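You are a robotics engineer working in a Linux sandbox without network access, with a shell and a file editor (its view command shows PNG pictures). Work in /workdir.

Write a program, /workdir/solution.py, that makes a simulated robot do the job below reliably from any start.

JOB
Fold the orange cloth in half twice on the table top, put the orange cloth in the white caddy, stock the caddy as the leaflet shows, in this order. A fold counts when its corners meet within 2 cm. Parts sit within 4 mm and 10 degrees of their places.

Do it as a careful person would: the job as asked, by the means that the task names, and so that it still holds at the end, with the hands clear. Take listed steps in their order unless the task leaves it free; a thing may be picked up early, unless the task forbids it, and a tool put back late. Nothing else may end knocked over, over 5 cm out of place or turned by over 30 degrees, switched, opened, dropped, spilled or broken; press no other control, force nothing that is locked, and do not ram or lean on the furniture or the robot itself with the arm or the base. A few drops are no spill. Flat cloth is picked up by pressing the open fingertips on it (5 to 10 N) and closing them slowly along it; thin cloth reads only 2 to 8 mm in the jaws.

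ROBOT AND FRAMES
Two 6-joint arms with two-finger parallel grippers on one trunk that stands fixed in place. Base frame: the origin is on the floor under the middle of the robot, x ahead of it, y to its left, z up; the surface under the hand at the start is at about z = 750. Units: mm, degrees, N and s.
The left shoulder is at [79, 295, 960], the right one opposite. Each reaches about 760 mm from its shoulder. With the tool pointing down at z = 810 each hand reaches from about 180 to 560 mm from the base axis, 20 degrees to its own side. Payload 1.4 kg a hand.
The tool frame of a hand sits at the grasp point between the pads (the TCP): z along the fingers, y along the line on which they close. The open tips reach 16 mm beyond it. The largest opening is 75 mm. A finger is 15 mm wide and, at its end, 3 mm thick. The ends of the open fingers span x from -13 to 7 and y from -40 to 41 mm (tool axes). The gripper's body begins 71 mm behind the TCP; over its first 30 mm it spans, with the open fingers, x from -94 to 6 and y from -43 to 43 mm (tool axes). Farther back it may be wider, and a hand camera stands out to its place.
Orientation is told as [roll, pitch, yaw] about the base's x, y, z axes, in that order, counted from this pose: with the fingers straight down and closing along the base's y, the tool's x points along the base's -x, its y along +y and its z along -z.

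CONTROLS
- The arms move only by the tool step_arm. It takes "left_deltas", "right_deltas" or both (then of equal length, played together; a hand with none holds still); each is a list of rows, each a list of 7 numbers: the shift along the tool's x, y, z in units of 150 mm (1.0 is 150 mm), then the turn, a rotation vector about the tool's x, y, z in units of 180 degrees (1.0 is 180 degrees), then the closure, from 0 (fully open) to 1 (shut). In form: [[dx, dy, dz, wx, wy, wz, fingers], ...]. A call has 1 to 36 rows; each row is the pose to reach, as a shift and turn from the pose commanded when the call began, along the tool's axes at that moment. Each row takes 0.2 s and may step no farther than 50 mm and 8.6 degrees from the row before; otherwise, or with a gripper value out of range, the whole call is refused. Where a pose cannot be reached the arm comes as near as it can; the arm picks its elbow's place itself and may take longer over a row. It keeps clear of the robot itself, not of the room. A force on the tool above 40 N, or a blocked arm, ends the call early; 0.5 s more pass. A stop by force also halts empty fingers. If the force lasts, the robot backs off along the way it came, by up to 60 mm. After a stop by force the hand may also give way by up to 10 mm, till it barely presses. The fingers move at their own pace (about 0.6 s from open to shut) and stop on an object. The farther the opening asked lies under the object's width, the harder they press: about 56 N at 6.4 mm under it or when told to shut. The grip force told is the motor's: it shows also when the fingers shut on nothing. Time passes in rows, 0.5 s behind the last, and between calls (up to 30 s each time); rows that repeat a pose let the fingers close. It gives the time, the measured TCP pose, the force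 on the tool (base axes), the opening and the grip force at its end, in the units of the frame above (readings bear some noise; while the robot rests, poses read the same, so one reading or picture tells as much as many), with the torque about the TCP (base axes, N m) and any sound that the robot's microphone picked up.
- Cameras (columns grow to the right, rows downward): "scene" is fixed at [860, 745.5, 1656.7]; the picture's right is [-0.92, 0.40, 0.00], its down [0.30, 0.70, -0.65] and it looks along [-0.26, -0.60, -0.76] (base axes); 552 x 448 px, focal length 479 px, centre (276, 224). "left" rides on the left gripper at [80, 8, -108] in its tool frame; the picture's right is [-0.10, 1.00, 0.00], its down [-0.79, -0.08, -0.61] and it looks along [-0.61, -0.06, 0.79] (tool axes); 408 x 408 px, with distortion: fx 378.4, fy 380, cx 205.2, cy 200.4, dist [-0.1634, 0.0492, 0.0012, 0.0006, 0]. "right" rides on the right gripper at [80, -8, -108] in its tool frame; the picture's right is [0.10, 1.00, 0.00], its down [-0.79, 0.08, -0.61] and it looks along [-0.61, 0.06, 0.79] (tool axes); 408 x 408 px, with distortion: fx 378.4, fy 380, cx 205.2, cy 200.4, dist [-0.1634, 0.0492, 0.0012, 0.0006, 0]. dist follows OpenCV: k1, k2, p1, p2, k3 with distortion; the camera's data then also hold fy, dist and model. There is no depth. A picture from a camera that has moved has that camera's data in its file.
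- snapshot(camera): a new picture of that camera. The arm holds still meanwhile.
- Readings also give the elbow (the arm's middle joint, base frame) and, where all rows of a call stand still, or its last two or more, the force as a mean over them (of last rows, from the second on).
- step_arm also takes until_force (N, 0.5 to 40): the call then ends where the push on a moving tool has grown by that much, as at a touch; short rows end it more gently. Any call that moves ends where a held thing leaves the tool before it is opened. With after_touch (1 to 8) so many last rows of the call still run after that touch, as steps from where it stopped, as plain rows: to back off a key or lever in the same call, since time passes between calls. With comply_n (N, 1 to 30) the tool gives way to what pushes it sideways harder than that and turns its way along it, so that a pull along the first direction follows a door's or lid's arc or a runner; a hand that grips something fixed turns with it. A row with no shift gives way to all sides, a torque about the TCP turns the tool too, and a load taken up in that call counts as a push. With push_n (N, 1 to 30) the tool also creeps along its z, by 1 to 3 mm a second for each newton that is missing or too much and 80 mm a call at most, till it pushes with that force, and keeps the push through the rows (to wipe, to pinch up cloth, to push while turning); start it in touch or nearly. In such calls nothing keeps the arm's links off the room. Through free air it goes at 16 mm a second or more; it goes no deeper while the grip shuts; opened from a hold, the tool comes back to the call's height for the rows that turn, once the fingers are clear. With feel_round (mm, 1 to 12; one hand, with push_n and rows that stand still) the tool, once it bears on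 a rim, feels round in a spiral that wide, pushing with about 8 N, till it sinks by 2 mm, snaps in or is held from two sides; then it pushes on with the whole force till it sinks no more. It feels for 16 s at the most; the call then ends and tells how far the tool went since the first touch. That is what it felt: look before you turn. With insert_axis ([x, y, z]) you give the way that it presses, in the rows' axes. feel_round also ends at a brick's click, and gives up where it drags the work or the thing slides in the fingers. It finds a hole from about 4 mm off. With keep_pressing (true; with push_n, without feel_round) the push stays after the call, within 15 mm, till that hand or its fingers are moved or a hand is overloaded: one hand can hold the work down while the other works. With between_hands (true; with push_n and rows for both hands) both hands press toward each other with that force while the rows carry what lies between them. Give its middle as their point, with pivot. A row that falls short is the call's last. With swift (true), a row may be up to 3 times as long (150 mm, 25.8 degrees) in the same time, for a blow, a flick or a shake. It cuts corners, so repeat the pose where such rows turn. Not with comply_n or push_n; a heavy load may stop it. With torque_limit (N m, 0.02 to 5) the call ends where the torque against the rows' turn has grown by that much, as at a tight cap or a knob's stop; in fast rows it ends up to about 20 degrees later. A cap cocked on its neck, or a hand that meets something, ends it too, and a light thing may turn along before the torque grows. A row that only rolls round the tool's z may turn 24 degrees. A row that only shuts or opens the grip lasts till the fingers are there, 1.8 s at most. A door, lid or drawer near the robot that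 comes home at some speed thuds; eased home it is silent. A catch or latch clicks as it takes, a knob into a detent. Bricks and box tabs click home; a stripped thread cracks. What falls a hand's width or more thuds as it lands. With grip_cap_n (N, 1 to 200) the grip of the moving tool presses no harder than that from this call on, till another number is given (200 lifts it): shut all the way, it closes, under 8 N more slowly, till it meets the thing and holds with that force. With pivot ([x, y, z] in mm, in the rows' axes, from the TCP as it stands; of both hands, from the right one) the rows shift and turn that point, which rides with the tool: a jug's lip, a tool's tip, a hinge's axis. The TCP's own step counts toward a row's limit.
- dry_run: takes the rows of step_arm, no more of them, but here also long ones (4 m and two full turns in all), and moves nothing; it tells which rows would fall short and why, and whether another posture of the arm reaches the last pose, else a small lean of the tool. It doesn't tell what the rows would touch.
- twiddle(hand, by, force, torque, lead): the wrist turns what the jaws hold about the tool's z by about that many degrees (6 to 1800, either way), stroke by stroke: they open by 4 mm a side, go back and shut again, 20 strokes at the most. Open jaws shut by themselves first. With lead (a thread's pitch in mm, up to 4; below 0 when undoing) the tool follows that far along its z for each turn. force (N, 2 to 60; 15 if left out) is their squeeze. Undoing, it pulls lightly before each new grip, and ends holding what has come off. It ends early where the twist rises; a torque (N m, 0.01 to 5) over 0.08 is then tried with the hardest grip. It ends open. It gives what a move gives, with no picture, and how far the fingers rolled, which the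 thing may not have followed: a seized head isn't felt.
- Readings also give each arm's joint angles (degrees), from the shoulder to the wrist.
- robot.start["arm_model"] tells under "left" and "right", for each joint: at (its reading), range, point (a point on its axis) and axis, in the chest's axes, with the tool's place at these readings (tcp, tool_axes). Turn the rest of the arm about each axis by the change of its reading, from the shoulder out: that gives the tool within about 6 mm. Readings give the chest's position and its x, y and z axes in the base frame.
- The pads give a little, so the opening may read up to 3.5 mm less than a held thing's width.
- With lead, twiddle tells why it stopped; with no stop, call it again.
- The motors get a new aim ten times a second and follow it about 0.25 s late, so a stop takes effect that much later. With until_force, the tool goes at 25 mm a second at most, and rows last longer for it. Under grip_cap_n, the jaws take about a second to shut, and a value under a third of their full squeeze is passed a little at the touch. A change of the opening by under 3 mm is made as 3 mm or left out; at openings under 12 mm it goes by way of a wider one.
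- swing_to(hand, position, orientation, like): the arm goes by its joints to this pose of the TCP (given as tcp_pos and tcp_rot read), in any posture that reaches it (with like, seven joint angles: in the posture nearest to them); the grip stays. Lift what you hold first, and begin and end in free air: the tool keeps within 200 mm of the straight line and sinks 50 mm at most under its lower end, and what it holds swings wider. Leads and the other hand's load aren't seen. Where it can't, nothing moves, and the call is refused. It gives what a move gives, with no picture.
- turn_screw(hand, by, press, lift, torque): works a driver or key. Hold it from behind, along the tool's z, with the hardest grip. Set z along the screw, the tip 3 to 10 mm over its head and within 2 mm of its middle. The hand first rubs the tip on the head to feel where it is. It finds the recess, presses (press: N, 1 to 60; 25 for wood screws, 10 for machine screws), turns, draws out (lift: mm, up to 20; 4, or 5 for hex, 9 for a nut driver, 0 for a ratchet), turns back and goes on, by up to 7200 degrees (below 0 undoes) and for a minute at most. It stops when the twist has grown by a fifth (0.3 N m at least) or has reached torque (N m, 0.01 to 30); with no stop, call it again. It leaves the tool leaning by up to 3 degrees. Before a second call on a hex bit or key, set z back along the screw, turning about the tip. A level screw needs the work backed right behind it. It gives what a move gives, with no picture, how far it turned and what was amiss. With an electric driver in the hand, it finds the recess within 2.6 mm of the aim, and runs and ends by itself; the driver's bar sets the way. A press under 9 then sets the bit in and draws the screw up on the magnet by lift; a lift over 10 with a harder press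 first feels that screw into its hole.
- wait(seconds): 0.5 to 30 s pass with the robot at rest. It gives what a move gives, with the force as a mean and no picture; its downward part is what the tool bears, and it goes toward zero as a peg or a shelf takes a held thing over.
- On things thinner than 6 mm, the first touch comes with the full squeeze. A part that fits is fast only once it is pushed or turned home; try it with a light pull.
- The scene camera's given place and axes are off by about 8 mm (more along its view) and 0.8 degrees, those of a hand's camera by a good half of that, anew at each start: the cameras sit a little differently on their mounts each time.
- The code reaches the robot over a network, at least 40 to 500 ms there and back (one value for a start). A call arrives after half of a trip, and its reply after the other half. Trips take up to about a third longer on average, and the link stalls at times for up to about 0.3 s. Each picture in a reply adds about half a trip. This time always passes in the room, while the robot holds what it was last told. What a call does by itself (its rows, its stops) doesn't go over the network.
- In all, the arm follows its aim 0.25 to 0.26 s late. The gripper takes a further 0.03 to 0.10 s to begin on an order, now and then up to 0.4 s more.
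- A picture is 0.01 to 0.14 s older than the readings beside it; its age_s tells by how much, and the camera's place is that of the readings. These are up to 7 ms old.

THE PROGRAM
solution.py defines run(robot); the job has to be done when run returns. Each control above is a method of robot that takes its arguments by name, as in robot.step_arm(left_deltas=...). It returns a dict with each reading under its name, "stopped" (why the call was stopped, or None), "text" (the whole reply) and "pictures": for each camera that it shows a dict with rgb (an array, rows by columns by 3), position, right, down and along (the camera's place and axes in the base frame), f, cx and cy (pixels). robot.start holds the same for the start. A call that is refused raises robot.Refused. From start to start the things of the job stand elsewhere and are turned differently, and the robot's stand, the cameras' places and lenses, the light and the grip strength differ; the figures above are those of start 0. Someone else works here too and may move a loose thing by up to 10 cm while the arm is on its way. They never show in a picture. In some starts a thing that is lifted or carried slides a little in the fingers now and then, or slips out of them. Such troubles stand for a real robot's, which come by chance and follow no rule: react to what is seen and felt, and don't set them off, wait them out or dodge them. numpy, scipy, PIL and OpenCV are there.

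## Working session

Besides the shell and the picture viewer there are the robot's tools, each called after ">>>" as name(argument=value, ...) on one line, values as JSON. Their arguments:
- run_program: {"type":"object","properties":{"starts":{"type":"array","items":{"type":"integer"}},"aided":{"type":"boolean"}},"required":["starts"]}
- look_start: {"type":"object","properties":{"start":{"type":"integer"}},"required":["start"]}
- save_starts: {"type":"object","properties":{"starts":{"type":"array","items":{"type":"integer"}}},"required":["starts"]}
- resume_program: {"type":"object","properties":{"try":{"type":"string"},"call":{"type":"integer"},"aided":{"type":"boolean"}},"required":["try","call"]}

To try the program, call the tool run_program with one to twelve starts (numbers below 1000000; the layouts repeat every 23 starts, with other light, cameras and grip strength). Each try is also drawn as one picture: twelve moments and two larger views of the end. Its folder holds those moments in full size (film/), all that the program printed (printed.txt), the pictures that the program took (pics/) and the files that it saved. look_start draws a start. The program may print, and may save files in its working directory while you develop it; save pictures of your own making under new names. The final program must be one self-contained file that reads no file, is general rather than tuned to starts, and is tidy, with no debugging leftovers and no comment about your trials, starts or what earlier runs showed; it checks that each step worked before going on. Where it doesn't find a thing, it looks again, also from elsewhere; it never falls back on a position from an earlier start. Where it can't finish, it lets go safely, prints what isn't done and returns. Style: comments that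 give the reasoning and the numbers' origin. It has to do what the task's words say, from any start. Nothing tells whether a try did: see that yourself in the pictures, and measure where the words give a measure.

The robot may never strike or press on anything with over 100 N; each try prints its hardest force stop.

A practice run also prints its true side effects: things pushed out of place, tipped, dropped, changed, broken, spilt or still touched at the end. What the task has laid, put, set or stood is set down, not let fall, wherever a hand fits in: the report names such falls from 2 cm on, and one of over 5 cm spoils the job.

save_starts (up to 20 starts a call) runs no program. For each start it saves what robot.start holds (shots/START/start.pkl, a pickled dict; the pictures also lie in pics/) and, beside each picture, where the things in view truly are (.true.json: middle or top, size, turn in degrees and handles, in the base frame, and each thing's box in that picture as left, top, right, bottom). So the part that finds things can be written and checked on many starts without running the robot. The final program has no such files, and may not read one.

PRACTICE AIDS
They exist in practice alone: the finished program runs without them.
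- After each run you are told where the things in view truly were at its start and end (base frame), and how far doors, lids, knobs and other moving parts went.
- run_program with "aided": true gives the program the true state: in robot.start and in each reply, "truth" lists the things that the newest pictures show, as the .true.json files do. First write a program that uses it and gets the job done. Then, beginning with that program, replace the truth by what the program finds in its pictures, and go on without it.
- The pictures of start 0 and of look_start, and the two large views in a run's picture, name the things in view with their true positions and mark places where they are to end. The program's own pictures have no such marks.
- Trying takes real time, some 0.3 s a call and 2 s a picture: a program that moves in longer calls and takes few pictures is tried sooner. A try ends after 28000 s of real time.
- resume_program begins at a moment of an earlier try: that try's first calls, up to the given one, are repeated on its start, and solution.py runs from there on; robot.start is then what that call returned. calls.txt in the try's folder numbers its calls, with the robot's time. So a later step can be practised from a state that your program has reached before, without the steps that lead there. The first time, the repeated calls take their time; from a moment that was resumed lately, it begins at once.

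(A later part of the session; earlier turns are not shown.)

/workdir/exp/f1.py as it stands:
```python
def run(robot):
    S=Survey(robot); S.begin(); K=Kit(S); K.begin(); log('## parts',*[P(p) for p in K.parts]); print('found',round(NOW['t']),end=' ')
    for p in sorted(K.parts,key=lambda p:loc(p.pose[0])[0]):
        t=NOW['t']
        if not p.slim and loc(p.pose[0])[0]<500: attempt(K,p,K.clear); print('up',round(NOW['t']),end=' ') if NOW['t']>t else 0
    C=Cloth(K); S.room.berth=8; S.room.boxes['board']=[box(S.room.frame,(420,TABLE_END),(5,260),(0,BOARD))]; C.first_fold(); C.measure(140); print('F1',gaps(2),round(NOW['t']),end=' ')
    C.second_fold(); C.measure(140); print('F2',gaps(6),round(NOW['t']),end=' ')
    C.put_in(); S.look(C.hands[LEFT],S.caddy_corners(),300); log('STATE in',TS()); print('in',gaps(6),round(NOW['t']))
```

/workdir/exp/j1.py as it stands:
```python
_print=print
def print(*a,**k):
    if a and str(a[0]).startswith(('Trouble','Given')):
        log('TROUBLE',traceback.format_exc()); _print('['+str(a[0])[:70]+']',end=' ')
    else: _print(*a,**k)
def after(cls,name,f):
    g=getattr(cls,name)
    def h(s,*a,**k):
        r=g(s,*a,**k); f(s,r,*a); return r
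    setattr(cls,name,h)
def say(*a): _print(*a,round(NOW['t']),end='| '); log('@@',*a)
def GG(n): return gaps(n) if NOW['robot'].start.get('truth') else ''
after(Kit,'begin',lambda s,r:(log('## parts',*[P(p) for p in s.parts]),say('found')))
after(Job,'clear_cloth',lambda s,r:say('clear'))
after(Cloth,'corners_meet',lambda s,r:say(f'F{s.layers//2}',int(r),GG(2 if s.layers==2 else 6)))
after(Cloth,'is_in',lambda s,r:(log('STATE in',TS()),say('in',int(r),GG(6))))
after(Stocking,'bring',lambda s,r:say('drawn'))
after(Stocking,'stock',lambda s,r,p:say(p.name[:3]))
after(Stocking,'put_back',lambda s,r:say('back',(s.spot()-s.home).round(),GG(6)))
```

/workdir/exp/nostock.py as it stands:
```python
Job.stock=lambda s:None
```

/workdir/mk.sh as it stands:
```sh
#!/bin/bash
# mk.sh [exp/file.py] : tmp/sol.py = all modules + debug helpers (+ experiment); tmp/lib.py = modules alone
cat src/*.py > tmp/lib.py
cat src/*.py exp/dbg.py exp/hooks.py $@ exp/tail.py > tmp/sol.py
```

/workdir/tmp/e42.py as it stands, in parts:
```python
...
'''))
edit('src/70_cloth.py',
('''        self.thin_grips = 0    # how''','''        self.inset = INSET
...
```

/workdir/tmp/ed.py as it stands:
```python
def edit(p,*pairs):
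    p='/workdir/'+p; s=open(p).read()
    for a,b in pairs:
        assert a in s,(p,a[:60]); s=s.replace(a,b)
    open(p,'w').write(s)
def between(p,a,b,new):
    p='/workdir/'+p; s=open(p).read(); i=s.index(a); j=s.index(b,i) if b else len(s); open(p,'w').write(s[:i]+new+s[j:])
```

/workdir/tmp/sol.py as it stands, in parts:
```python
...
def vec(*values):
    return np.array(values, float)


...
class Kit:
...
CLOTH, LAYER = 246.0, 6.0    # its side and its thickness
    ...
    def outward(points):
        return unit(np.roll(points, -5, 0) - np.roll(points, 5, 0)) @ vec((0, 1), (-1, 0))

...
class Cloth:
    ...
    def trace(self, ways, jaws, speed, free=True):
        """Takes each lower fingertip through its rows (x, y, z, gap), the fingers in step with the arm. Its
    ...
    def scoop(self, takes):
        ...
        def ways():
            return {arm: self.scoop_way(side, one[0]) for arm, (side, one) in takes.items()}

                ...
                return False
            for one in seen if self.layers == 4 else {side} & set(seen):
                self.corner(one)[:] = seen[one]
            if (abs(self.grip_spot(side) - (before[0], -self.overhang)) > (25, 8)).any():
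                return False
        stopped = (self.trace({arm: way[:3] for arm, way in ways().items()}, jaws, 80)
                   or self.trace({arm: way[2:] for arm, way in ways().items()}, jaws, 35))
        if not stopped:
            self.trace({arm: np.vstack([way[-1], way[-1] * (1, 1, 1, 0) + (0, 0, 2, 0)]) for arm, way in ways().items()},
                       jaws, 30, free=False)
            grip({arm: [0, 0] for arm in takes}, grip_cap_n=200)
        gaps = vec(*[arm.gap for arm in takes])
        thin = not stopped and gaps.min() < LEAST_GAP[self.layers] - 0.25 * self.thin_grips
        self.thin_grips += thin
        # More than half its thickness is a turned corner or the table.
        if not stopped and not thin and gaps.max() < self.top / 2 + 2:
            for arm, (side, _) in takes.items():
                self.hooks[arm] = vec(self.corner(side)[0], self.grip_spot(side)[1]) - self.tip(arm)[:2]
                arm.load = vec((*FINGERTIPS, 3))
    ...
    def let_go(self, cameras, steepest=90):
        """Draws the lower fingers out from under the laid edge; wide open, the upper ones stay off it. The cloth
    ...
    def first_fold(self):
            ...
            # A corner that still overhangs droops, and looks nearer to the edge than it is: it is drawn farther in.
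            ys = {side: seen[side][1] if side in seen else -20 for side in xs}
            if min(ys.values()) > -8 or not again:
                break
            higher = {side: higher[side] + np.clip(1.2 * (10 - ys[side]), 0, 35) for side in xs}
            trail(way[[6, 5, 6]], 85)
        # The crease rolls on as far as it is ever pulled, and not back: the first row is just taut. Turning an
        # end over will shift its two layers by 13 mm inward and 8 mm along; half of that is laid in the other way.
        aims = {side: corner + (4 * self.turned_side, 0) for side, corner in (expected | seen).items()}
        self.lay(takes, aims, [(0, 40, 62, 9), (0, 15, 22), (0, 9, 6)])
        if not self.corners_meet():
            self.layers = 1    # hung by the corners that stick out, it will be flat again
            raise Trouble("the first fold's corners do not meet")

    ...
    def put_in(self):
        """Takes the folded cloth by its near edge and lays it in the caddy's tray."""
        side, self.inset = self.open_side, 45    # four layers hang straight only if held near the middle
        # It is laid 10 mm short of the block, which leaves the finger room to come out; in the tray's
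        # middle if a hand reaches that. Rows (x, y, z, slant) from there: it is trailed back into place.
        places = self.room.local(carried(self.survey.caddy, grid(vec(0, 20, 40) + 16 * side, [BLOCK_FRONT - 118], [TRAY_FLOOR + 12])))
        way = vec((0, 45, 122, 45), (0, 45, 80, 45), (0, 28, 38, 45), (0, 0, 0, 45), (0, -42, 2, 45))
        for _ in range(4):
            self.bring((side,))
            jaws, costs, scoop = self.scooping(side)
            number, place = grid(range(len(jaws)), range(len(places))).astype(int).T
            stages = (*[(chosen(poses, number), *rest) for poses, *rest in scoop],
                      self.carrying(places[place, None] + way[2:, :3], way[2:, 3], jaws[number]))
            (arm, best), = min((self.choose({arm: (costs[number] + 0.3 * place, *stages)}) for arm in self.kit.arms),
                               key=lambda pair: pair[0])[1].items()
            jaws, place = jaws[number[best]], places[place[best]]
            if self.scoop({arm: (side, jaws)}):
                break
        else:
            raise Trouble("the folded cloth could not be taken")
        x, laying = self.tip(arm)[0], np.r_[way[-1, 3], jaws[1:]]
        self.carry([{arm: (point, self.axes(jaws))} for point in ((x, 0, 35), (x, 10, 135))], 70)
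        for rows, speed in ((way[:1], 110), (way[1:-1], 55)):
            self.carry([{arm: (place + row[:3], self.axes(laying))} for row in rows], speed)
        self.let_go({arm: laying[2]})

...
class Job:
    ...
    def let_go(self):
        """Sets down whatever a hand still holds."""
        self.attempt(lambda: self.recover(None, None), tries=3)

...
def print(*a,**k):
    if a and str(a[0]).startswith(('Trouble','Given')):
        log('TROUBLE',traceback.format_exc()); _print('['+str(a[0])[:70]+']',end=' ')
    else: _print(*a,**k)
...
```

View /workdir/tmp/a.png

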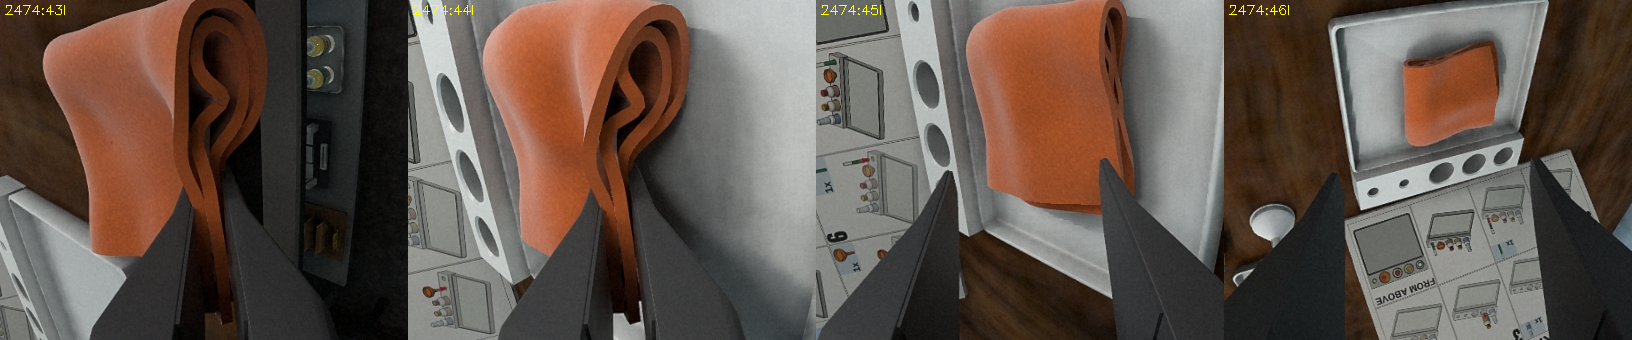

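```bash
cd /workdir/tmp && cat > e43.py <<'EOF'
from ed import *
edit('src/70_cloth.py',
('''            self.trace({arm: np.vstack([way[-1], way[-1] * (1, 1, 1, 0) + (0, 0, 2, 0)]) for arm, way in ways().items()},
                       jaws, 30, free=False)
''','''            # The lower finger lifts a stack against the upper one, which would rake its top layer outward.
            lift = (0, 0, 2, 0) + (self.top - LAYER) * vec(0, 0.25, 1, 0)
            self.trace({arm: np.vstack([way[-1], way[-1] * (1, 1, 1, 0) + lift]) for arm, way in ways().items()},
                       jaws, 30, free=False)
'''),
('corner + (4 * self.turned_side, 0) for','corner + (4 * self.turned_side, 4 + 2 * (side == self.turned_side)) for'),
('self.let_go({arm: laying[2]})','self.let_go({arm: laying[2]}, 35)'),
('((x, 0, 35), (x, 10, 135))','((x, 2, 45), (x, 10, 135))'),
)
EOF
python e43.py; cd ..; ./mk.sh exp/j1.py exp/nostock.py && cp tmp/sol.py solution.py && python -c "print([2484+k for k in (1,3,5,6,16,18,20,21)])"
```

```text
[2485, 2487, 2489, 2490, 2500, 2502, 2504, 2505]
```

>>> run_program(starts=[2485,2487,2489,2490,2500,2502,2504,2505], aided=true)

```text
start 2485: the program ran to its end; ended at 372 s after 179 calls; force stops 0; side effects: none; picture: runs/042_start2485/film.png
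truly, at the start (base frame, mm): orange cloth middle [502.0, 28.0, 754.0], its own corners [[510.0, 202.0, 754.0], [327.0, 34.0, 753.0], [505.0, -136.0, 753.0], [661.0, 13.0, 753.0]], 98% lying open; table top top [885.0, -34.0, 750.0], turned -45.0 degrees; white caddy top [723.0, 210.0, 754.0], turned -135.0 degrees; sealed blue spray middle [275.0, -134.0, 814.0], turned 153.0 degrees; small refill bottle middle [352.0, -98.0, 800.0], turned -96.0 degrees; small water bottle middle [310.0, -10.0, 794.0], turned 64.0 degrees; orange funnel middle [417.0, -164.0, 787.0], turned -45.0 degrees; neck brush middle [370.0, -211.0, 812.0], turned -45.0 degrees; kit board middle [351.0, -138.0, 769.0], turned -135.0 degrees; wiping cloth middle [429.0, -343.0, 760.0], its own corners [[439.0, -290.0, 753.0], [548.0, -319.0, 753.0], [480.0, -387.0, 760.0], [297.0, -335.0, 767.0]], 65% lying open; sponge middle [580.0, -170.0, 766.0]; small funnel middle [665.0, -78.0, 784.0], turned -45.0 degrees
truly, at the end (base frame, mm): orange cloth middle [733.0, 194.0, 773.0], its own corners [[750.0, 267.0, 771.0], [757.0, 266.0, 775.0], [749.0, 270.0, 781.0], [739.0, 274.0, 764.0]], 25% lying open; table top top [885.0, -34.0, 750.0], turned -45.0 degrees; white caddy top [723.0, 210.0, 754.0], turned -135.0 degrees; sealed blue spray middle [275.0, -134.0, 814.0], turned 153.0 degrees; small refill bottle middle [352.0, -98.0, 800.0], turned -96.0 degrees; small water bottle middle [250.0, -221.0, 794.0], turned 129.0 degrees; orange funnel middle [417.0, -164.0, 787.0], turned -45.0 degrees; neck brush middle [370.0, -211.0, 812.0], turned -45.0 degrees; wiping cloth middle [429.0, -343.0, 760.0], its own corners [[439.0, -290.0, 753.0], [548.0, -319.0, 753.0], [480.0, -387.0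, 760.0], [297.0, -335.0, 767.0]], 65% lying open; bottle carton lid middle [569.0, -527.0, 878.0], turned to -0.0 degrees (shut 0.0, open 150.0); bottle carton middle [576.0, -520.0, 814.0], turned -45.0 degrees; kit board middle [351.0, -138.0, 769.0], turned -135.0 degrees
truly, parts that move: bottle carton lid turns from 0 (shut) to 150 (open) degrees: -0 at the start, -0 to -0 on the way, -0 at the end; black spray button slides from 0 (shut) to 6 (open) mm: -0 at the start, -0 to -0 on the way, -0 at the end; white spray button slides from 0 (shut) to 6 (open) mm: -0 at the start, -0 to -0 on the way, -0 at the end
found 45| clear 73| s 2.4 2.5 F1 1 [11, 13] 194| s 5.8 F2 0 [11, 4, 7, 20, 11, 17] 302| s 75.0 s 8.4 in 1 [13, 9, 7, 11, 3, 20] 369| Not done: second fold, spray in its hole, refill bottle in its hole, water bottle in its hole, funnel in its hole, brush in its hole

start 2487: the program ran to its end; ended at 277 s after 132 calls; force stops 0; side effects: none; picture: runs/042_start2487/film.png
truly, at the start (base frame, mm): orange cloth middle [499.0, -54.0, 754.0], its own corners [[489.0, 120.0, 754.0], [325.0, -67.0, 753.0], [520.0, -217.0, 753.0], [659.0, -52.0, 753.0]], 98% lying open; white caddy top [723.0, 139.0, 754.0], turned -135.0 degrees; sealed blue spray middle [354.0, -176.0, 814.0], turned -60.0 degrees; small refill bottle middle [260.0, -170.0, 800.0], turned -151.0 degrees; small water bottle middle [335.0, -119.0, 800.0], turned 18.0 degrees; orange funnel middle [386.0, -241.0, 787.0], turned -60.0 degrees; neck brush middle [329.0, -274.0, 812.0], turned -60.0 degrees; kit board middle [330.0, -199.0, 769.0], turned -150.0 degrees; wiping cloth middle [429.0, -414.0, 760.0], its own corners [[439.0, -360.0,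 753.0], [548.0, -390.0, 753.0], [480.0, -458.0, 760.0], [297.0, -405.0, 767.0]], 65% lying open; sponge middle [580.0, -240.0, 766.0]; small funnel middle [665.0, -148.0, 784.0], turned -45.0 degrees; label middle [635.0, -404.0, 751.0], turned -45.0 degrees; label middle [659.0, -380.0, 751.0], turned -45.0 degrees; black spray button middle [740.0, -243.0, 863.0], slid to -0.0 (shut 0.0, open 6.0)
truly, at the end (base frame, mm): orange cloth middle [726.0, 145.0, 771.0], its own corners [[737.0, 216.0, 762.0], [731.0, 223.0, 766.0], [742.0, 221.0, 770.0], [727.0, 222.0, 757.0]], 26% lying open; white caddy top [723.0, 139.0, 754.0], turned -135.0 degrees; sealed blue spray middle [354.0, -176.0, 814.0], turned -60.0 degrees; small refill bottle middle [260.0, -170.0, 800.0], turned -151.0 degrees; small water bottle middle [335.0, -119.0, 800.0], turned 18.0 degrees; orange funnel middle [386.0, -241.0, 787.0], turned -60.0 degrees; neck brush middle [329.0, -274.0, 812.0], turned -60.0 degrees; wiping cloth middle [429.0, -414.0, 760.0], its own corners [[439.0, -360.0, 753.0], [548.0, -390.0, 753.0], [480.0, -458.0, 760.0], [297.0, -405.0, 767.0]], 65% lying open; kit board middle [330.0, -199.0, 769.0], turned -150.0 degrees; bottle carton lid middle [569.0, -598.0, 878.0], turned to -0.0 degrees (shut 0.0, open 150.0); bottle carton middle [576.0, -590.0, 814.0], turned -45.0 degrees
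truly, parts that move: black spray button slides from 0 (shut) to 6 (open) mm: -0 at the start, -0 to -0 on the way, -0 at the end; bottle carton lid turns from 0 (shut) to 150 (open) degrees: -0 at the start, -0 to -0 on the way, -0 at the end; white spray button slides from 0 (shut) to 6 (open) mm: -0 at the start, -0 to -0 on the way, -0 at the end
found 46| clear 46| s 2.4 2.8 F1 1 [4, 5] 146| s 4.7 F2 1 [4, 19, 9, 18, 14, 6] 237| s 9.8 in 1 [12, 11, 9, 15, 7, 4] 273| Not done: spray in its hole, refill bottle in its hole, water bottle in its hole, funnel in its hole, brush in its hole

start 2489: the program ran to its end; ended at 397 s after 157 calls; force stops 0; side effects: none; picture: runs/042_start2489/film.png
truly, at the start (base frame, mm): orange cloth middle [558.0, 139.0, 754.0], its own corners [[559.0, 314.0, 754.0], [383.0, 138.0, 753.0], [567.0, -25.0, 753.0], [717.0, 130.0, 753.0]], 96% lying open; table top top [920.0, 72.0, 750.0], turned -45.0 degrees; white caddy top [759.0, 316.0, 754.0], turned -135.0 degrees; sealed blue spray middle [339.0, -69.0, 814.0], turned -49.0 degrees; small refill bottle middle [432.0, 65.0, 768.0], turned -51.0 degrees; small water bottle middle [283.0, 42.0, 794.0], turned 125.0 degrees; orange funnel middle [480.0, -43.0, 781.0], turned 58.0 degrees; neck brush middle [383.0, -123.0, 812.0], turned -49.0 degrees; kit board middle [370.0, -49.0, 769.0], turned -139.0 degrees; bottle carton lid middle [604.0, -421.0, 878.0], turned to -0.0 degrees (shut 0.0, open 150.0); wiping cloth middle [465.0, -237.0, 760.0], its own corners [[475.0, -184.0, 753.0], [583.0, -213.0, 753.0], [516.0, -281.0, 760.0], [332.0, -229.0, 767.0]], 65% lying open; bottle carton middle [612.0, -414.0, 814.0], turned -45.0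 degrees; sponge middle [615.0, -64.0, 766.0]; small funnel middle [700.0, 28.0, 784.0], turned -45.0 degrees
truly, at the end (base frame, mm): orange cloth middle [760.0, 305.0, 770.0], its own corners [[776.0, 381.0, 765.0], [784.0, 376.0, 774.0], [779.0, 377.0, 779.0], [764.0, 388.0, 757.0]], 26% lying open; table top top [920.0, 72.0, 750.0], turned -45.0 degrees; sealed blue spray middle [339.0, -69.0, 814.0], turned -49.0 degrees; small refill bottle middle [265.0, -139.0, 794.0], turned -96.0 degrees; small water bottle middle [283.0, 42.0, 794.0], turned 125.0 degrees; orange funnel middle [480.0, -43.0, 781.0], turned 58.0 degrees; bottle carton lid middle [604.0, -421.0, 878.0], turned to -0.0 degrees (shut 0.0, open 150.0); wiping cloth middle [465.0, -237.0, 760.0], its own corners [[475.0, -184.0, 753.0], [583.0, -213.0, 753.0], [516.0, -281.0, 760.0], [332.0, -229.0, 767.0]], 65% lying open
truly, parts that move: bottle carton lid turns from 0 (shut) to 150 (open) degrees: -0 at the start, -0 to -0 on the way, -0 at the end; black spray button slides from 0 (shut) to 6 (open) mm: -0 at the start, -0 to -0 on the way, -0 at the end
found 56| clear 95| s 2.5 2.5 F1 1 [6, 17] 238| s 57.6 s 4.3 F2 1 [6, 4, 6, 13, 10, 11] 349| s 8.6 in 1 [14, 5, 9, 19, 5, 23] 392| Not done: spray in its hole, refill bottle in its hole, water bottle in its hole, funnel in its hole, brush in its hole

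start 2490: the program ran to its end; ended at 282 s after 130 calls; force stops 0; side effects: none; picture: runs/042_start2490/film.png
truly, at the start (base frame, mm): orange cloth middle [478.0, -71.0, 754.0], its own corners [[350.0, 47.0, 754.0], [361.0, -201.0, 753.0], [605.0, -175.0, 753.0], [592.0, 41.0, 753.0]], 98% lying open; white caddy top [513.0, 210.0, 754.0], turned -90.0 degrees; sealed blue spray middle [421.0, -174.0, 770.0], turned -22.0 degrees; small refill bottle middle [478.0, -268.0, 800.0], turned 135.0 degrees; small water bottle middle [395.0, -330.0, 800.0], turned -136.0 degrees; orange funnel middle [543.0, -312.0, 787.0], turned -12.0 degrees; neck brush middle [529.0, -376.0, 812.0], turned -12.0 degrees; kit board middle [474.0, -325.0, 769.0], turned -102.0 degrees; white caddy middle [541.0, 210.0, 768.0], turned -90.0 degrees
truly, at the end (base frame, mm): orange cloth middle [522.0, 218.0, 775.0], its own corners [[483.0, 272.0, 798.0], [487.0, 270.0, 803.0], [498.0, 280.0, 799.0], [481.0, 273.0, 793.0]], 23% lying open; sealed blue spray middle [433.0, -421.0, 808.0], turned -157.0 degrees; small refill bottle middle [478.0, -268.0, 800.0], turned 135.0 degrees; small water bottle middle [395.0, -330.0, 800.0], turned -136.0 degrees; orange funnel middle [543.0, -312.0, 787.0], turned -12.0 degrees; neck brush middle [529.0, -376.0, 812.0], turned -12.0 degrees; kit board middle [474.0, -325.0, 769.0], turned -102.0 degrees
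truly, parts that move: black spray button slides from 0 (shut) to 6 (open) mm: -0 at the start, -0 to -0 on the way, -0 at the end
found 50| clear 82| s 2.5 2.5 F1 1 [5, 9] 163| s 6.1 F2 1 [4, 14, 5, 20, 16, 9] 237| s 7.6 in 1 [2, 15, 4, 18, 17, 7] 277| Not done: spray in its hole, refill bottle in its hole, water bottle in its hole, funnel in its hole, brush in its hole

start 2500: the program ran to its end; ended at 393 s after 170 calls; force stops 0; side effects: none; picture: runs/042_start2500/film.png
truly, at the start (base frame, mm): orange cloth middle [487.0, -78.0, 754.0], its own corners [[488.0, 96.0, 754.0], [312.0, -79.0, 753.0], [497.0, -242.0, 753.0], [647.0, -88.0, 753.0]], 99% lying open; table top top [850.0, -140.0, 750.0], turned -45.0 degrees; white caddy top [688.0, 104.0, 754.0], turned -135.0 degrees; sealed blue spray middle [280.0, -300.0, 814.0], turned 26.0 degrees; small refill bottle middle [400.0, -157.0, 771.0], turned -50.0 degrees; small water bottle middle [271.0, -150.0, 800.0], turned 146.0 degrees; orange funnel middle [370.0, -273.0, 787.0], turned -48.0 degrees; neck brush middle [322.0, -318.0, 812.0], turned -48.0 degrees; kit board middle [306.0, -244.0, 769.0], turned -138.0 degrees; wiping cloth middle [394.0, -449.0, 760.0], its own corners [[404.0, -396.0, 753.0], [512.0, -425.0, 753.0], [445.0, -493.0, 760.0], [262.0, -441.0, 767.0]], 65% lying open; sponge middle [545.0, -276.0, 766.0]; small funnel middle [629.0, -184.0, 784.0], turned -45.0 degrees; label middle [599.0, -439.0, 751.0], turned -45.0 degrees; black spray button middle [705.0, -278.0, 863.0], slid to -0.0 (shut 0.0, open 6.0); label middle [623.0, -415.0, 751.0], turned -45.0 degrees; sprayer middle [705.0, -278.0, 806.0], turned -5.0 degrees
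truly, at the end (base frame, mm): orange cloth middle [711.0, 98.0, 773.0], its own corners [[720.0, 172.0, 765.0], [733.0, 169.0, 774.0], [727.0, 169.0, 780.0], [715.0, 178.0, 757.0]], 24% lying open; white caddy top [688.0, 104.0, 754.0], turned -135.0 degrees; sealed blue spray middle [280.0, -300.0, 814.0], turned 26.0 degrees; small refill bottle middle [263.0, -229.0, 800.0], turned 102.0 degrees; small water bottle middle [307.0, -211.0, 800.0], turned 146.0 degrees; orange funnel middle [370.0, -273.0, 787.0], turned -48.0 degrees; neck brush middle [322.0, -318.0, 812.0], turned -48.0 degrees; wiping cloth middle [394.0, -449.0, 760.0], its own corners [[404.0, -396.0, 753.0], [512.0, -425.0, 753.0], [445.0, -493.0, 760.0], [262.0, -441.0, 767.0]], 65% lying open; kit board middle [306.0, -244.0, 769.0], turned -138.0 degrees; bottle carton lid middle [533.0, -633.0, 878.0], turned to -0.0 degrees (shut 0.0, open 150.0); bottle carton middle [541.0, -626.0, 814.0], turned -45.0 degrees; sponge middle [545.0, -276.0, 766.0]
truly, parts that move: black spray button slides from 0 (shut) to 6 (open) mm: -0 at the start, -0 to -0 on the way, -0 at the end; bottle carton lid turns from 0 (shut) to 150 (open) degrees: -0 at the start, -0 to -0 on the way, -0 at the end; white spray button slides from 0 (shut) to 6 (open) mm: -0 at the start, -0 to -0 on the way, -0 at the end
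found 61| clear 157| s 2.9 3.5 F1 1 [10, 17] 254| s 4.2 F2 0 [10, 3, 8, 21, 11, 18] 346| s 8.1 in 1 [8, 6, 13, 15, 8, 20] 389| Not done: second fold, spray in its hole, refill bottle in its hole, water bottle in its hole, funnel in its hole, brush in its hole

start 2502: the program ran to its end; ended at 294 s after 138 calls; force stops 0; side effects: none; picture: runs/042_start2502/film.png
truly, at the start (base frame, mm): orange cloth middle [474.0, 5.0, 754.0], its own corners [[466.0, 179.0, 754.0], [300.0, -5.0, 753.0], [492.0, -158.0, 753.0], [634.0, 4.0, 753.0]], 98% lying open; white caddy top [688.0, 175.0, 754.0], turned -135.0 degrees; sealed blue spray middle [272.0, -198.0, 814.0], turned -25.0 degrees; small refill bottle middle [282.0, -72.0, 800.0], turned 171.0 degrees; small water bottle middle [244.0, -123.0, 800.0], turned 50.0 degrees; orange funnel middle [424.0, -204.0, 781.0], turned -110.0 degrees; neck brush middle [292.0, -240.0, 812.0], turned -53.0 degrees; wiping cloth middle [394.0, -378.0, 760.0], its own corners [[404.0, -325.0, 753.0], [512.0, -354.0, 753.0], [445.0, -422.0, 760.0], [262.0, -370.0, 767.0]], 65% lying open; bottle carton lid middle [533.0, -563.0, 878.0], turned to -0.0 degrees (shut 0.0, open 150.0); bottle carton middle [541.0, -555.0, 814.0], turned -45.0 degrees; kit board middle [283.0, -165.0, 769.0], turned -143.0 degrees; small funnel middle [629.0, -113.0, 784.0], turned -45.0 degrees; sponge middle [545.0, -205.0, 766.0]; label middle [599.0, -369.0, 751.0], turned -45.0 degrees
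truly, at the end (base frame, mm): orange cloth middle [712.0, 170.0, 773.0], its own corners [[727.0, 242.0, 767.0], [729.0, 247.0, 773.0], [740.0, 246.0, 772.0], [718.0, 243.0, 767.0]], 25% lying open; white caddy top [688.0, 175.0, 754.0], turned -135.0 degrees; sealed blue spray middle [272.0, -198.0, 814.0], turned -25.0 degrees; small refill bottle middle [282.0, -73.0, 800.0], turned 171.0 degrees; small water bottle middle [244.0, -123.0, 800.0], turned 50.0 degrees; orange funnel middle [424.0, -204.0, 781.0], turned -110.0 degrees; neck brush middle [292.0, -240.0, 812.0], turned -53.0 degrees; wiping cloth middle [394.0, -378.0, 760.0], its own corners [[404.0, -325.0, 753.0], [512.0, -354.0, 753.0], [445.0, -422.0, 760.0], [262.0, -370.0, 767.0]], 65% lying open; bottle carton lid middle [533.0, -563.0, 878.0], turned to -0.0 degrees (shut 0.0, open 150.0); kit board middle [283.0, -165.0, 769.0], turned -143.0 degrees; bottle carton middle [541.0, -555.0, 814.0], turned -45.0 degrees
truly, parts that move: bottle carton lid turns from 0 (shut) to 150 (open) degrees: -0 at the start, -0 to -0 on the way, -0 at the end; black spray button slides from 0 (shut) to 6 (open) mm: -0 at the start, -0 to -0 on the way, -0 at the end; white spray button slides from 0 (shut) to 6 (open) mm: -0 at the start, -0 to -0 on the way, -0 at the end
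found 44| [Trouble: there is no free place to stand a bottle] [Trouble: there is no free place to stand a bottle] [Trouble: there is no free place to stand a bottle] [Trouble: there is no free place to stand a bottle] [Trouble: there is no free place to stand a bottle] clear 44| s 2.6 3.1 F1 1 [13, 12] 185| s 4.4 F2 0 [13, 13, 4, 28, 16, 15] 254| s 7.7 in 1 [9, 11, 5, 22, 14, 12] 290| Not done: second fold, spray in its hole, refill bottle in its hole, water bottle in its hole, funnel in its hole, brush in its hole

start 2504: the program ran to its end; ended at 396 s after 171 calls; force stops 0; side effects: none; picture: runs/042_start2504/film.png
truly, at the start (base frame, mm): orange cloth middle [432.0, 321.0, 754.0], its own corners [[313.0, 448.0, 754.0], [306.0, 200.0, 753.0], [552.0, 209.0, 753.0], [554.0, 424.0, 753.0]], 98% lying open; white caddy top [463.0, 610.0, 754.0], turned -90.0 degrees; sealed blue spray middle [426.0, 20.0, 814.0], turned -103.0 degrees; small refill bottle middle [407.0, 204.0, 771.0], turned -168.0 degrees; small water bottle middle [345.0, 113.0, 800.0], turned 118.0 degrees; orange funnel middle [495.0, 113.0, 787.0], turned 9.0 degrees; neck brush middle [505.0, 48.0, 812.0], turned 9.0 degrees; small funnel middle [625.0, 365.0, 784.0], turned 0.0 degrees; white caddy middle [491.0, 610.0, 768.0], turned -90.0 degrees; kit board middle [435.0, 75.0, 769.0], turned -81.0 degrees; sponge middle [630.0, 240.0, 766.0]
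truly, at the end (base frame, mm): orange cloth middle [340.0, 339.0, 756.0], its own corners [[282.0, 457.0, 758.0], [282.0, 213.0, 760.0], [273.0, 225.0, 755.0], [289.0, 468.0, 753.0]], 52% lying open; white caddy top [463.0, 610.0, 754.0], turned -90.0 degrees; small refill bottle middle [416.0, 97.0, 800.0], turned 49.0 degrees; small water bottle middle [370.0, 43.0, 800.0], turned 89.0 degrees; white caddy middle [491.0, 610.0, 768.0], turned -90.0 degrees
truly, parts that move: black spray button slides from 0 (shut) to 6 (open) mm: -0 at the start, -0 to -0 on the way, -0 at the end
found 58| clear 120| s 2.5 3.1 F1 1 [14, 13] 226| s 74.9 s 74.9 s 74.9 s 74.9 [Trouble: the folded cloth's end could not be taken] s 74.9 s 74.9 s 74.9 s 74.9 [Trouble: the folded cloth's end could not be taken] [Given up: the folded cloth's end could not be taken] Not done: second fold, cloth in the caddy, spray in its hole, refill bottle in its hole, water bottle in its hole, funnel in its hole, brush in its hole

start 2505: the program ran to its end; ended at 296 s after 137 calls; force stops 0; side effects: none; picture: runs/042_start2505/film.png
truly, at the start (base frame, mm): orange cloth middle [438.0, 331.0, 754.0], its own corners [[331.0, 468.0, 754.0], [302.0, 222.0, 753.0], [547.0, 208.0, 753.0], [569.0, 423.0, 753.0]], 98% lying open; table top top [750.0, 552.0, 750.0], turned 0.0 degrees; white caddy top [463.0, 610.0, 754.0], turned -90.0 degrees; sealed blue spray middle [409.0, 36.0, 814.0], turned -172.0 degrees; small refill bottle middle [349.0, -34.0, 768.0], turned -6.0 degrees; small water bottle middle [334.0, 119.0, 800.0], turned 136.0 degrees; orange funnel middle [409.0, 130.0, 787.0], turned -18.0 degrees; neck brush middle [480.0, 51.0, 812.0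], turned -1.0 degrees; white caddy middle [491.0, 610.0, 768.0], turned -90.0 degrees; small funnel middle [625.0, 365.0, 784.0], turned 0.0 degrees; kit board middle [415.0, 90.0, 769.0], turned -91.0 degrees
truly, at the end (base frame, mm): orange cloth middle [476.0, 613.0, 771.0], its own corners [[425.0, 674.0, 762.0], [437.0, 678.0, 777.0], [440.0, 671.0, 784.0], [431.0, 676.0, 757.0]], 25% lying open; table top top [750.0, 552.0, 750.0], turned 0.0 degrees; white caddy top [463.0, 610.0, 754.0], turned -90.0 degrees; sealed blue spray middle [409.0, 36.0, 814.0], turned -172.0 degrees; small refill bottle middle [349.0, -34.0, 768.0], turned -6.0 degrees; small water bottle middle [335.0, 113.0, 800.0], turned 134.0 degrees; orange funnel middle [409.0, 130.0, 787.0], turned -18.0 degrees; neck brush middle [480.0, 51.0, 812.0], turned -1.0 degrees; white caddy middle [491.0, 610.0, 768.0], turned -90.0 degrees
truly, parts that move: black spray button slides from 0 (shut) to 6 (open) mm: -0 at the start, -0 to -0 on the way, -0 at the end
found 50| clear 50| s 2.3 3.1 F1 1 [12, 8] 150| s 4.7 F2 1 [7, 9, 13, 16, 22, 7] 260| s 8.6 in 1 [6, 8, 13, 10, 15, 6] 294| Not done: spray in its hole, refill bottle in its hole, water bottle in its hole, funnel in its hole, brush in its hole
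```

```bash
cd /workdir; python tmp/f1.py 042 | cut -c1-220; python tmp/f3.py 042; grep "## measure\|corner (\|## scoop\|has_moved\|plan_turn\|reach\|TROUBLE" runs/042_start2504/log.txt | sed -n '22,50p' | cut -c1-250
```

```text
042_start2485 looks 1 lying [10.  5.] tip-lying [81. 77.] z [75. 74.] lay tip-lying [26. 19.] bottom moved [-6. -8.] free dy [11. 14.] dx [0. 0.] ['40,-10,1/2.4', '40,-40,1/2.5']
042_start2487 looks 2 lying [ 5. 19.] tip-lying [68. 48.] z [69. 68.] lay tip-lying [36. 17.] bottom moved [-1.  0.] free dy [ 4. -5.] dx [-2. -1.] ['40,-10,1/2.4', '35,-40,1/2.8']
042_start2489 looks 1 lying [17.  8.] tip-lying [72. 80.] z [73. 71.] lay tip-lying [21. 27.] bottom moved [2. 1.] free dy [ 3. 16.] dx [6. 5.] ['40,-30,1/2.5', '50,-40,1/2.5']
042_start2490 looks 1 lying [6. 9.] tip-lying [82. 78.] z [74. 72.] lay tip-lying [21. 24.] bottom moved [1. 1.] free dy [5. 8.] dx [2. 4.] ['40,20,-1/2.5', '40,-10,1/2.5']
042_start2500 looks 1 lying [35.  7.] tip-lying [57. 81.] z [72. 72.] lay tip-lying [28. 28.] bottom moved [ 3. -5.] free dy [10. 16.] dx [4. 3.] ['35,0,1/2.9', '25,-20,1/3.5']
042_start2502 looks 1 lying [34.  0.] tip-lying [62. 88.] z [76. 72.] lay tip-lying [29. 27.] bottom moved [-2. -5.] free dy [13. 11.] dx [-1. -5.] ['45,10,1/2.6', '25,-10,1/3.1']
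042_start2504 looks 2 lying [ 4. 26.] tip-lying [54. 35.] z [69. 70.] lay tip-lying [28. 27.] bottom moved [-2. -9.] free dy [-4. 10.] dx [13.  9.] ['35,0,1/2.5', '25,-40,1/3.1']
042_start2505 looks 1 lying [12. 29.] tip-lying [78. 64.] z [75. 76.] lay tip-lying [38. 22.] bottom moved [-7. -1.] free dy [-4.  6.] dx [11.  5.] ['35,0,1/2.3', '25,-40,1/3.1']
[-0.16  0.29  0.03 -4.88] 3.8301970481265757 6.036348233824818
[  0.09   0.17   1.32 -39.97] 3.661918534103562 6.442049363362563
2485 1 pre [ 1. 11.] [ 0. 14.] laid [-1. 10.  2. 11. -5.  9.] free [-1. 11. -5. 16. -9. 18.] brought [ 0. 11. -4. 16. -8. 17.] in [-2. 13. -7. 18. -4. 10.] 69.5,17.5,1. 48.,-20.,1.
2487 1 pre [-1.  3.] [-3. -4.] laid [-1.  3.  4. -6. -8.  8.] free [ -2.   5.  -5.  -4. -14.  12.] brought [ -2.   5.  -5.  -4. -14.  12.] in [-2. 11. -3.  2. -9. 11.] 69.4,17.9,1. 47.5,-19.7,1.
2489 1 pre [6. 3.] [ 5. 12.] laid [ 4.  4.  6. 11.  2.  8.] free [ 5.  4.  4. 10.  1. 13.] brought [ 5.  4.  4. 10.  1. 13.] in [-4. 13. -6. 22. -3. 18.] 69.2,17.7,1. 48.2,-30.6,1.
2490 1 pre [3. 4.] [4. 8.] laid [ 2.  3.  9. 17.  8. 19.] free [ 2.  4.  6.  7.  1. 20.] brought [ 2.  4.  6.  7.  1. 20.] in [ 1.  2.  3.  6. -7. 17.] 41.2,17.4,1. 47.7,9.6,-1.
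2500 1 pre [2. 9.] [ 3. 16.] laid [ 0. 10.  0. 24. -3. 22.] free [ 1. 10. -1. 17. -2. 20.] brought [ 1. 10. -1. 17. -2. 20.] in [ 0.  8. -7. 19. -3. 15.] 49.6,18.3,1. 46.7,-9.6,1.
2502 1 pre [-2. 13.] [-4. 11.] laid [ -4.  12.   0.  15. -12.  22.] free [ -3.  13.  -7.  14. -15.  24.] brought [ -3.  13.  -7.  14. -15.  24.] in [ -6.   7. -11.   5. -18.  14.] 59.6,19.8,1. 47.3,-10.6,1.
2505 1 pre [ 9. -6.] [4. 7.] laid [ 6. -4.  2. 16. -1. 19.] free [ 6. -4. -1.  7. -3. 16.] brought [ 6. -4. -1.  7. -3. 16.] in [ 2. -6. -2.  6.  5.  9.] 47.9,41.2,1.1 46.2,0.2,1.
mean pre [3. 5.] [1. 9.] laid [ 1.  5.  3. 13. -3. 15.] free [ 1.  6. -1. 10. -6. 18.] brought [ 1.  6. -1. 10. -6. 17.] in [-2.  7. -5. 11. -6. 13.]
std pre [4. 6.] [3. 6.] laid [3. 5. 3. 9. 6. 6.] free [3. 5. 4. 7. 6. 4.] brought [3. 5. 4. 7. 6. 4.] in [3. 6. 4. 8. 6. 3.]
put-in: brought, scooped, laid, free; y offsets then x offsets
2485 y [11. 16. 17.] [10. 15. 16.] [11. 15. 14.] [13. 18. 10.] x [ 0. -4. -8.] [ -3.  -7. -11.] [-3. -7. -9.] [-2. -7. -4.] bottom corner [145. -20.  21.] laid-tip [-61. -19.  -1.] free-tip [-63. -22. -17.]
2487 y [ 5. -4. 12.] [ 5. -5.  9.] [ 4. -5.  7.] [11.  2. 11.] x [ -2.  -5. -14.] [ -3. -10. -17.] [ -2.  -8. -16.] [-2. -3. -9.] bottom corner [144. -15.  23.] laid-tip [-37. -13.  -1.] free-tip [-41. -44. -21.]
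2489 y [ 4. 10. 13.] [ 6. 11. 14.] [ 8. 14. 17.] [13. 22. 18.] x [5. 4. 1.] [ 1.  0. -2.] [ 1.  1. -1.] [-4. -6. -3.] bottom corner [139. -18.  20.] laid-tip [-55. -16.   2.] free-tip [-56. -30. -22.]
2490 y [ 4.  7. 20.] [12. 16. 25.] [ 8.  9. 15.] [ 2.  6. 17.] x [2. 6. 1.] [ 0.  2. -5.] [ 0.  3. -2.] [ 1.  3. -7.] bottom corner [139. -18.  28.] laid-tip [-45. -16.   9.] free-tip [-47. -25.  16.]
2500 y [10. 17. 20.] [11. 17. 18.] [ 7. 13. 16.] [ 8. 19. 15.] x [ 1. -1. -2.] [ 0. -4. -4.] [ 1. -5. -5.] [ 0. -7. -3.] bottom corner [141. -15.  23.] laid-tip [-48. -16.  -4.] free-tip [-55. -19. -15.]
2502 y [13. 14. 24.] [11. 10. 17.] [13.  8. 18.] [ 7.  5. 14.] x [ -3.  -7. -15.] [ -3.  -9. -15.] [ -5. -10. -14.] [ -6. -11. -18.] bottom corner [153. -12.  26.] laid-tip [-38. -15.  -1.] free-tip [-43. -18. -12.]
2505 y [-4.  7. 16.] [ 0.  6. 11.] [-1.  5. 11.] [-6.  6.  9.] x [ 6. -1. -3.] [ 5. -4. -4.] [ 4. -5. -4.] [ 2. -2.  5.] bottom corner [135. -13.  34.] laid-tip [-40. -12.   4.] free-tip [-52. -13. -17.]
 226.4 c99 corner (1,) [414.3  20.6]
 226.4 c99 ## measure [165.9  -0.1 414.3  20.6] T 176,-2,9 414,27,11 405,17,8 163,2,3 0.2s
 228.6 c101 corner (-1,) None
 228.6 c101 corner (1,) [413.7  19.9]
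 231.5 c103 corner (-1,) [162.2   2.1]
 231.5 c103 corner (1,) [417.5  18.8]
 231.5 c103 ## measure [162.2   2.1 417.5  18.8] T 176,-2,9 414,27,11 405,17,8 163,2,3 0.2s
 243.0 c106 ## has_moved False 0.0s
 243.0 c107 ## has_moved False 0.0s
 268.6 c118 corner (-1,) [143.  -11.6]
 268.6 c118 corner (1,) [395.4 -21. ]
 268.6 c118 ## measure [143.  -11.6 395.4 -21. ] T 153,-11,8 397,-11,10 385,-20,5 142,-4,3 0.1s
 268.6 c118 ## plan_turn 22.0 175.4 1 left [ 30. -40.  -1.] [40.  44.3  1. ] 2.6s
 275.4 c120 corner (-1,) None
 275.4 c120 corner (1,) [397.3  -4.3]
 275.4 c120 ## scoop False [('l', 1, array([ 30., -40.,  -1.]), 74.9, array([373.1,  -3.9,  76.2]), None)]
 281.4 c123 corner (-1,) None
 281.4 c123 corner (1,) [395.3 -17.8]
 285.0 c125 corner (-1,) [141.3 -11.6]
 285.0 c125 corner (1,) None
 285.0 c125 ## measure [141.3 -11.6 395.3 -17.8] T 153,-11,8 397,-11,10 385,-20,5 142,-4,3 0.2s
 285.0 c125 ## plan_turn 22.0 178.1 1 left [ 30. -40.  -1.] [40.  42.8  1. ] 2.4s
 291.7 c127 corner (-1,) None
 291.7 c127 corner (1,) [398.5  -4.6]
 291.7 c127 ## scoop False [('l', 1, array([ 30., -40.,  -1.]), 74.9, array([374.1,  -3.9,  75.4]), None)]
 297.7 c130 corner (-1,) None
 297.7 c130 corner (1,) [396.6 -17.9]
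 301.3 c132 corner (-1,) [141.4 -11.5]
 301.3 c132 corner (1,) None
```

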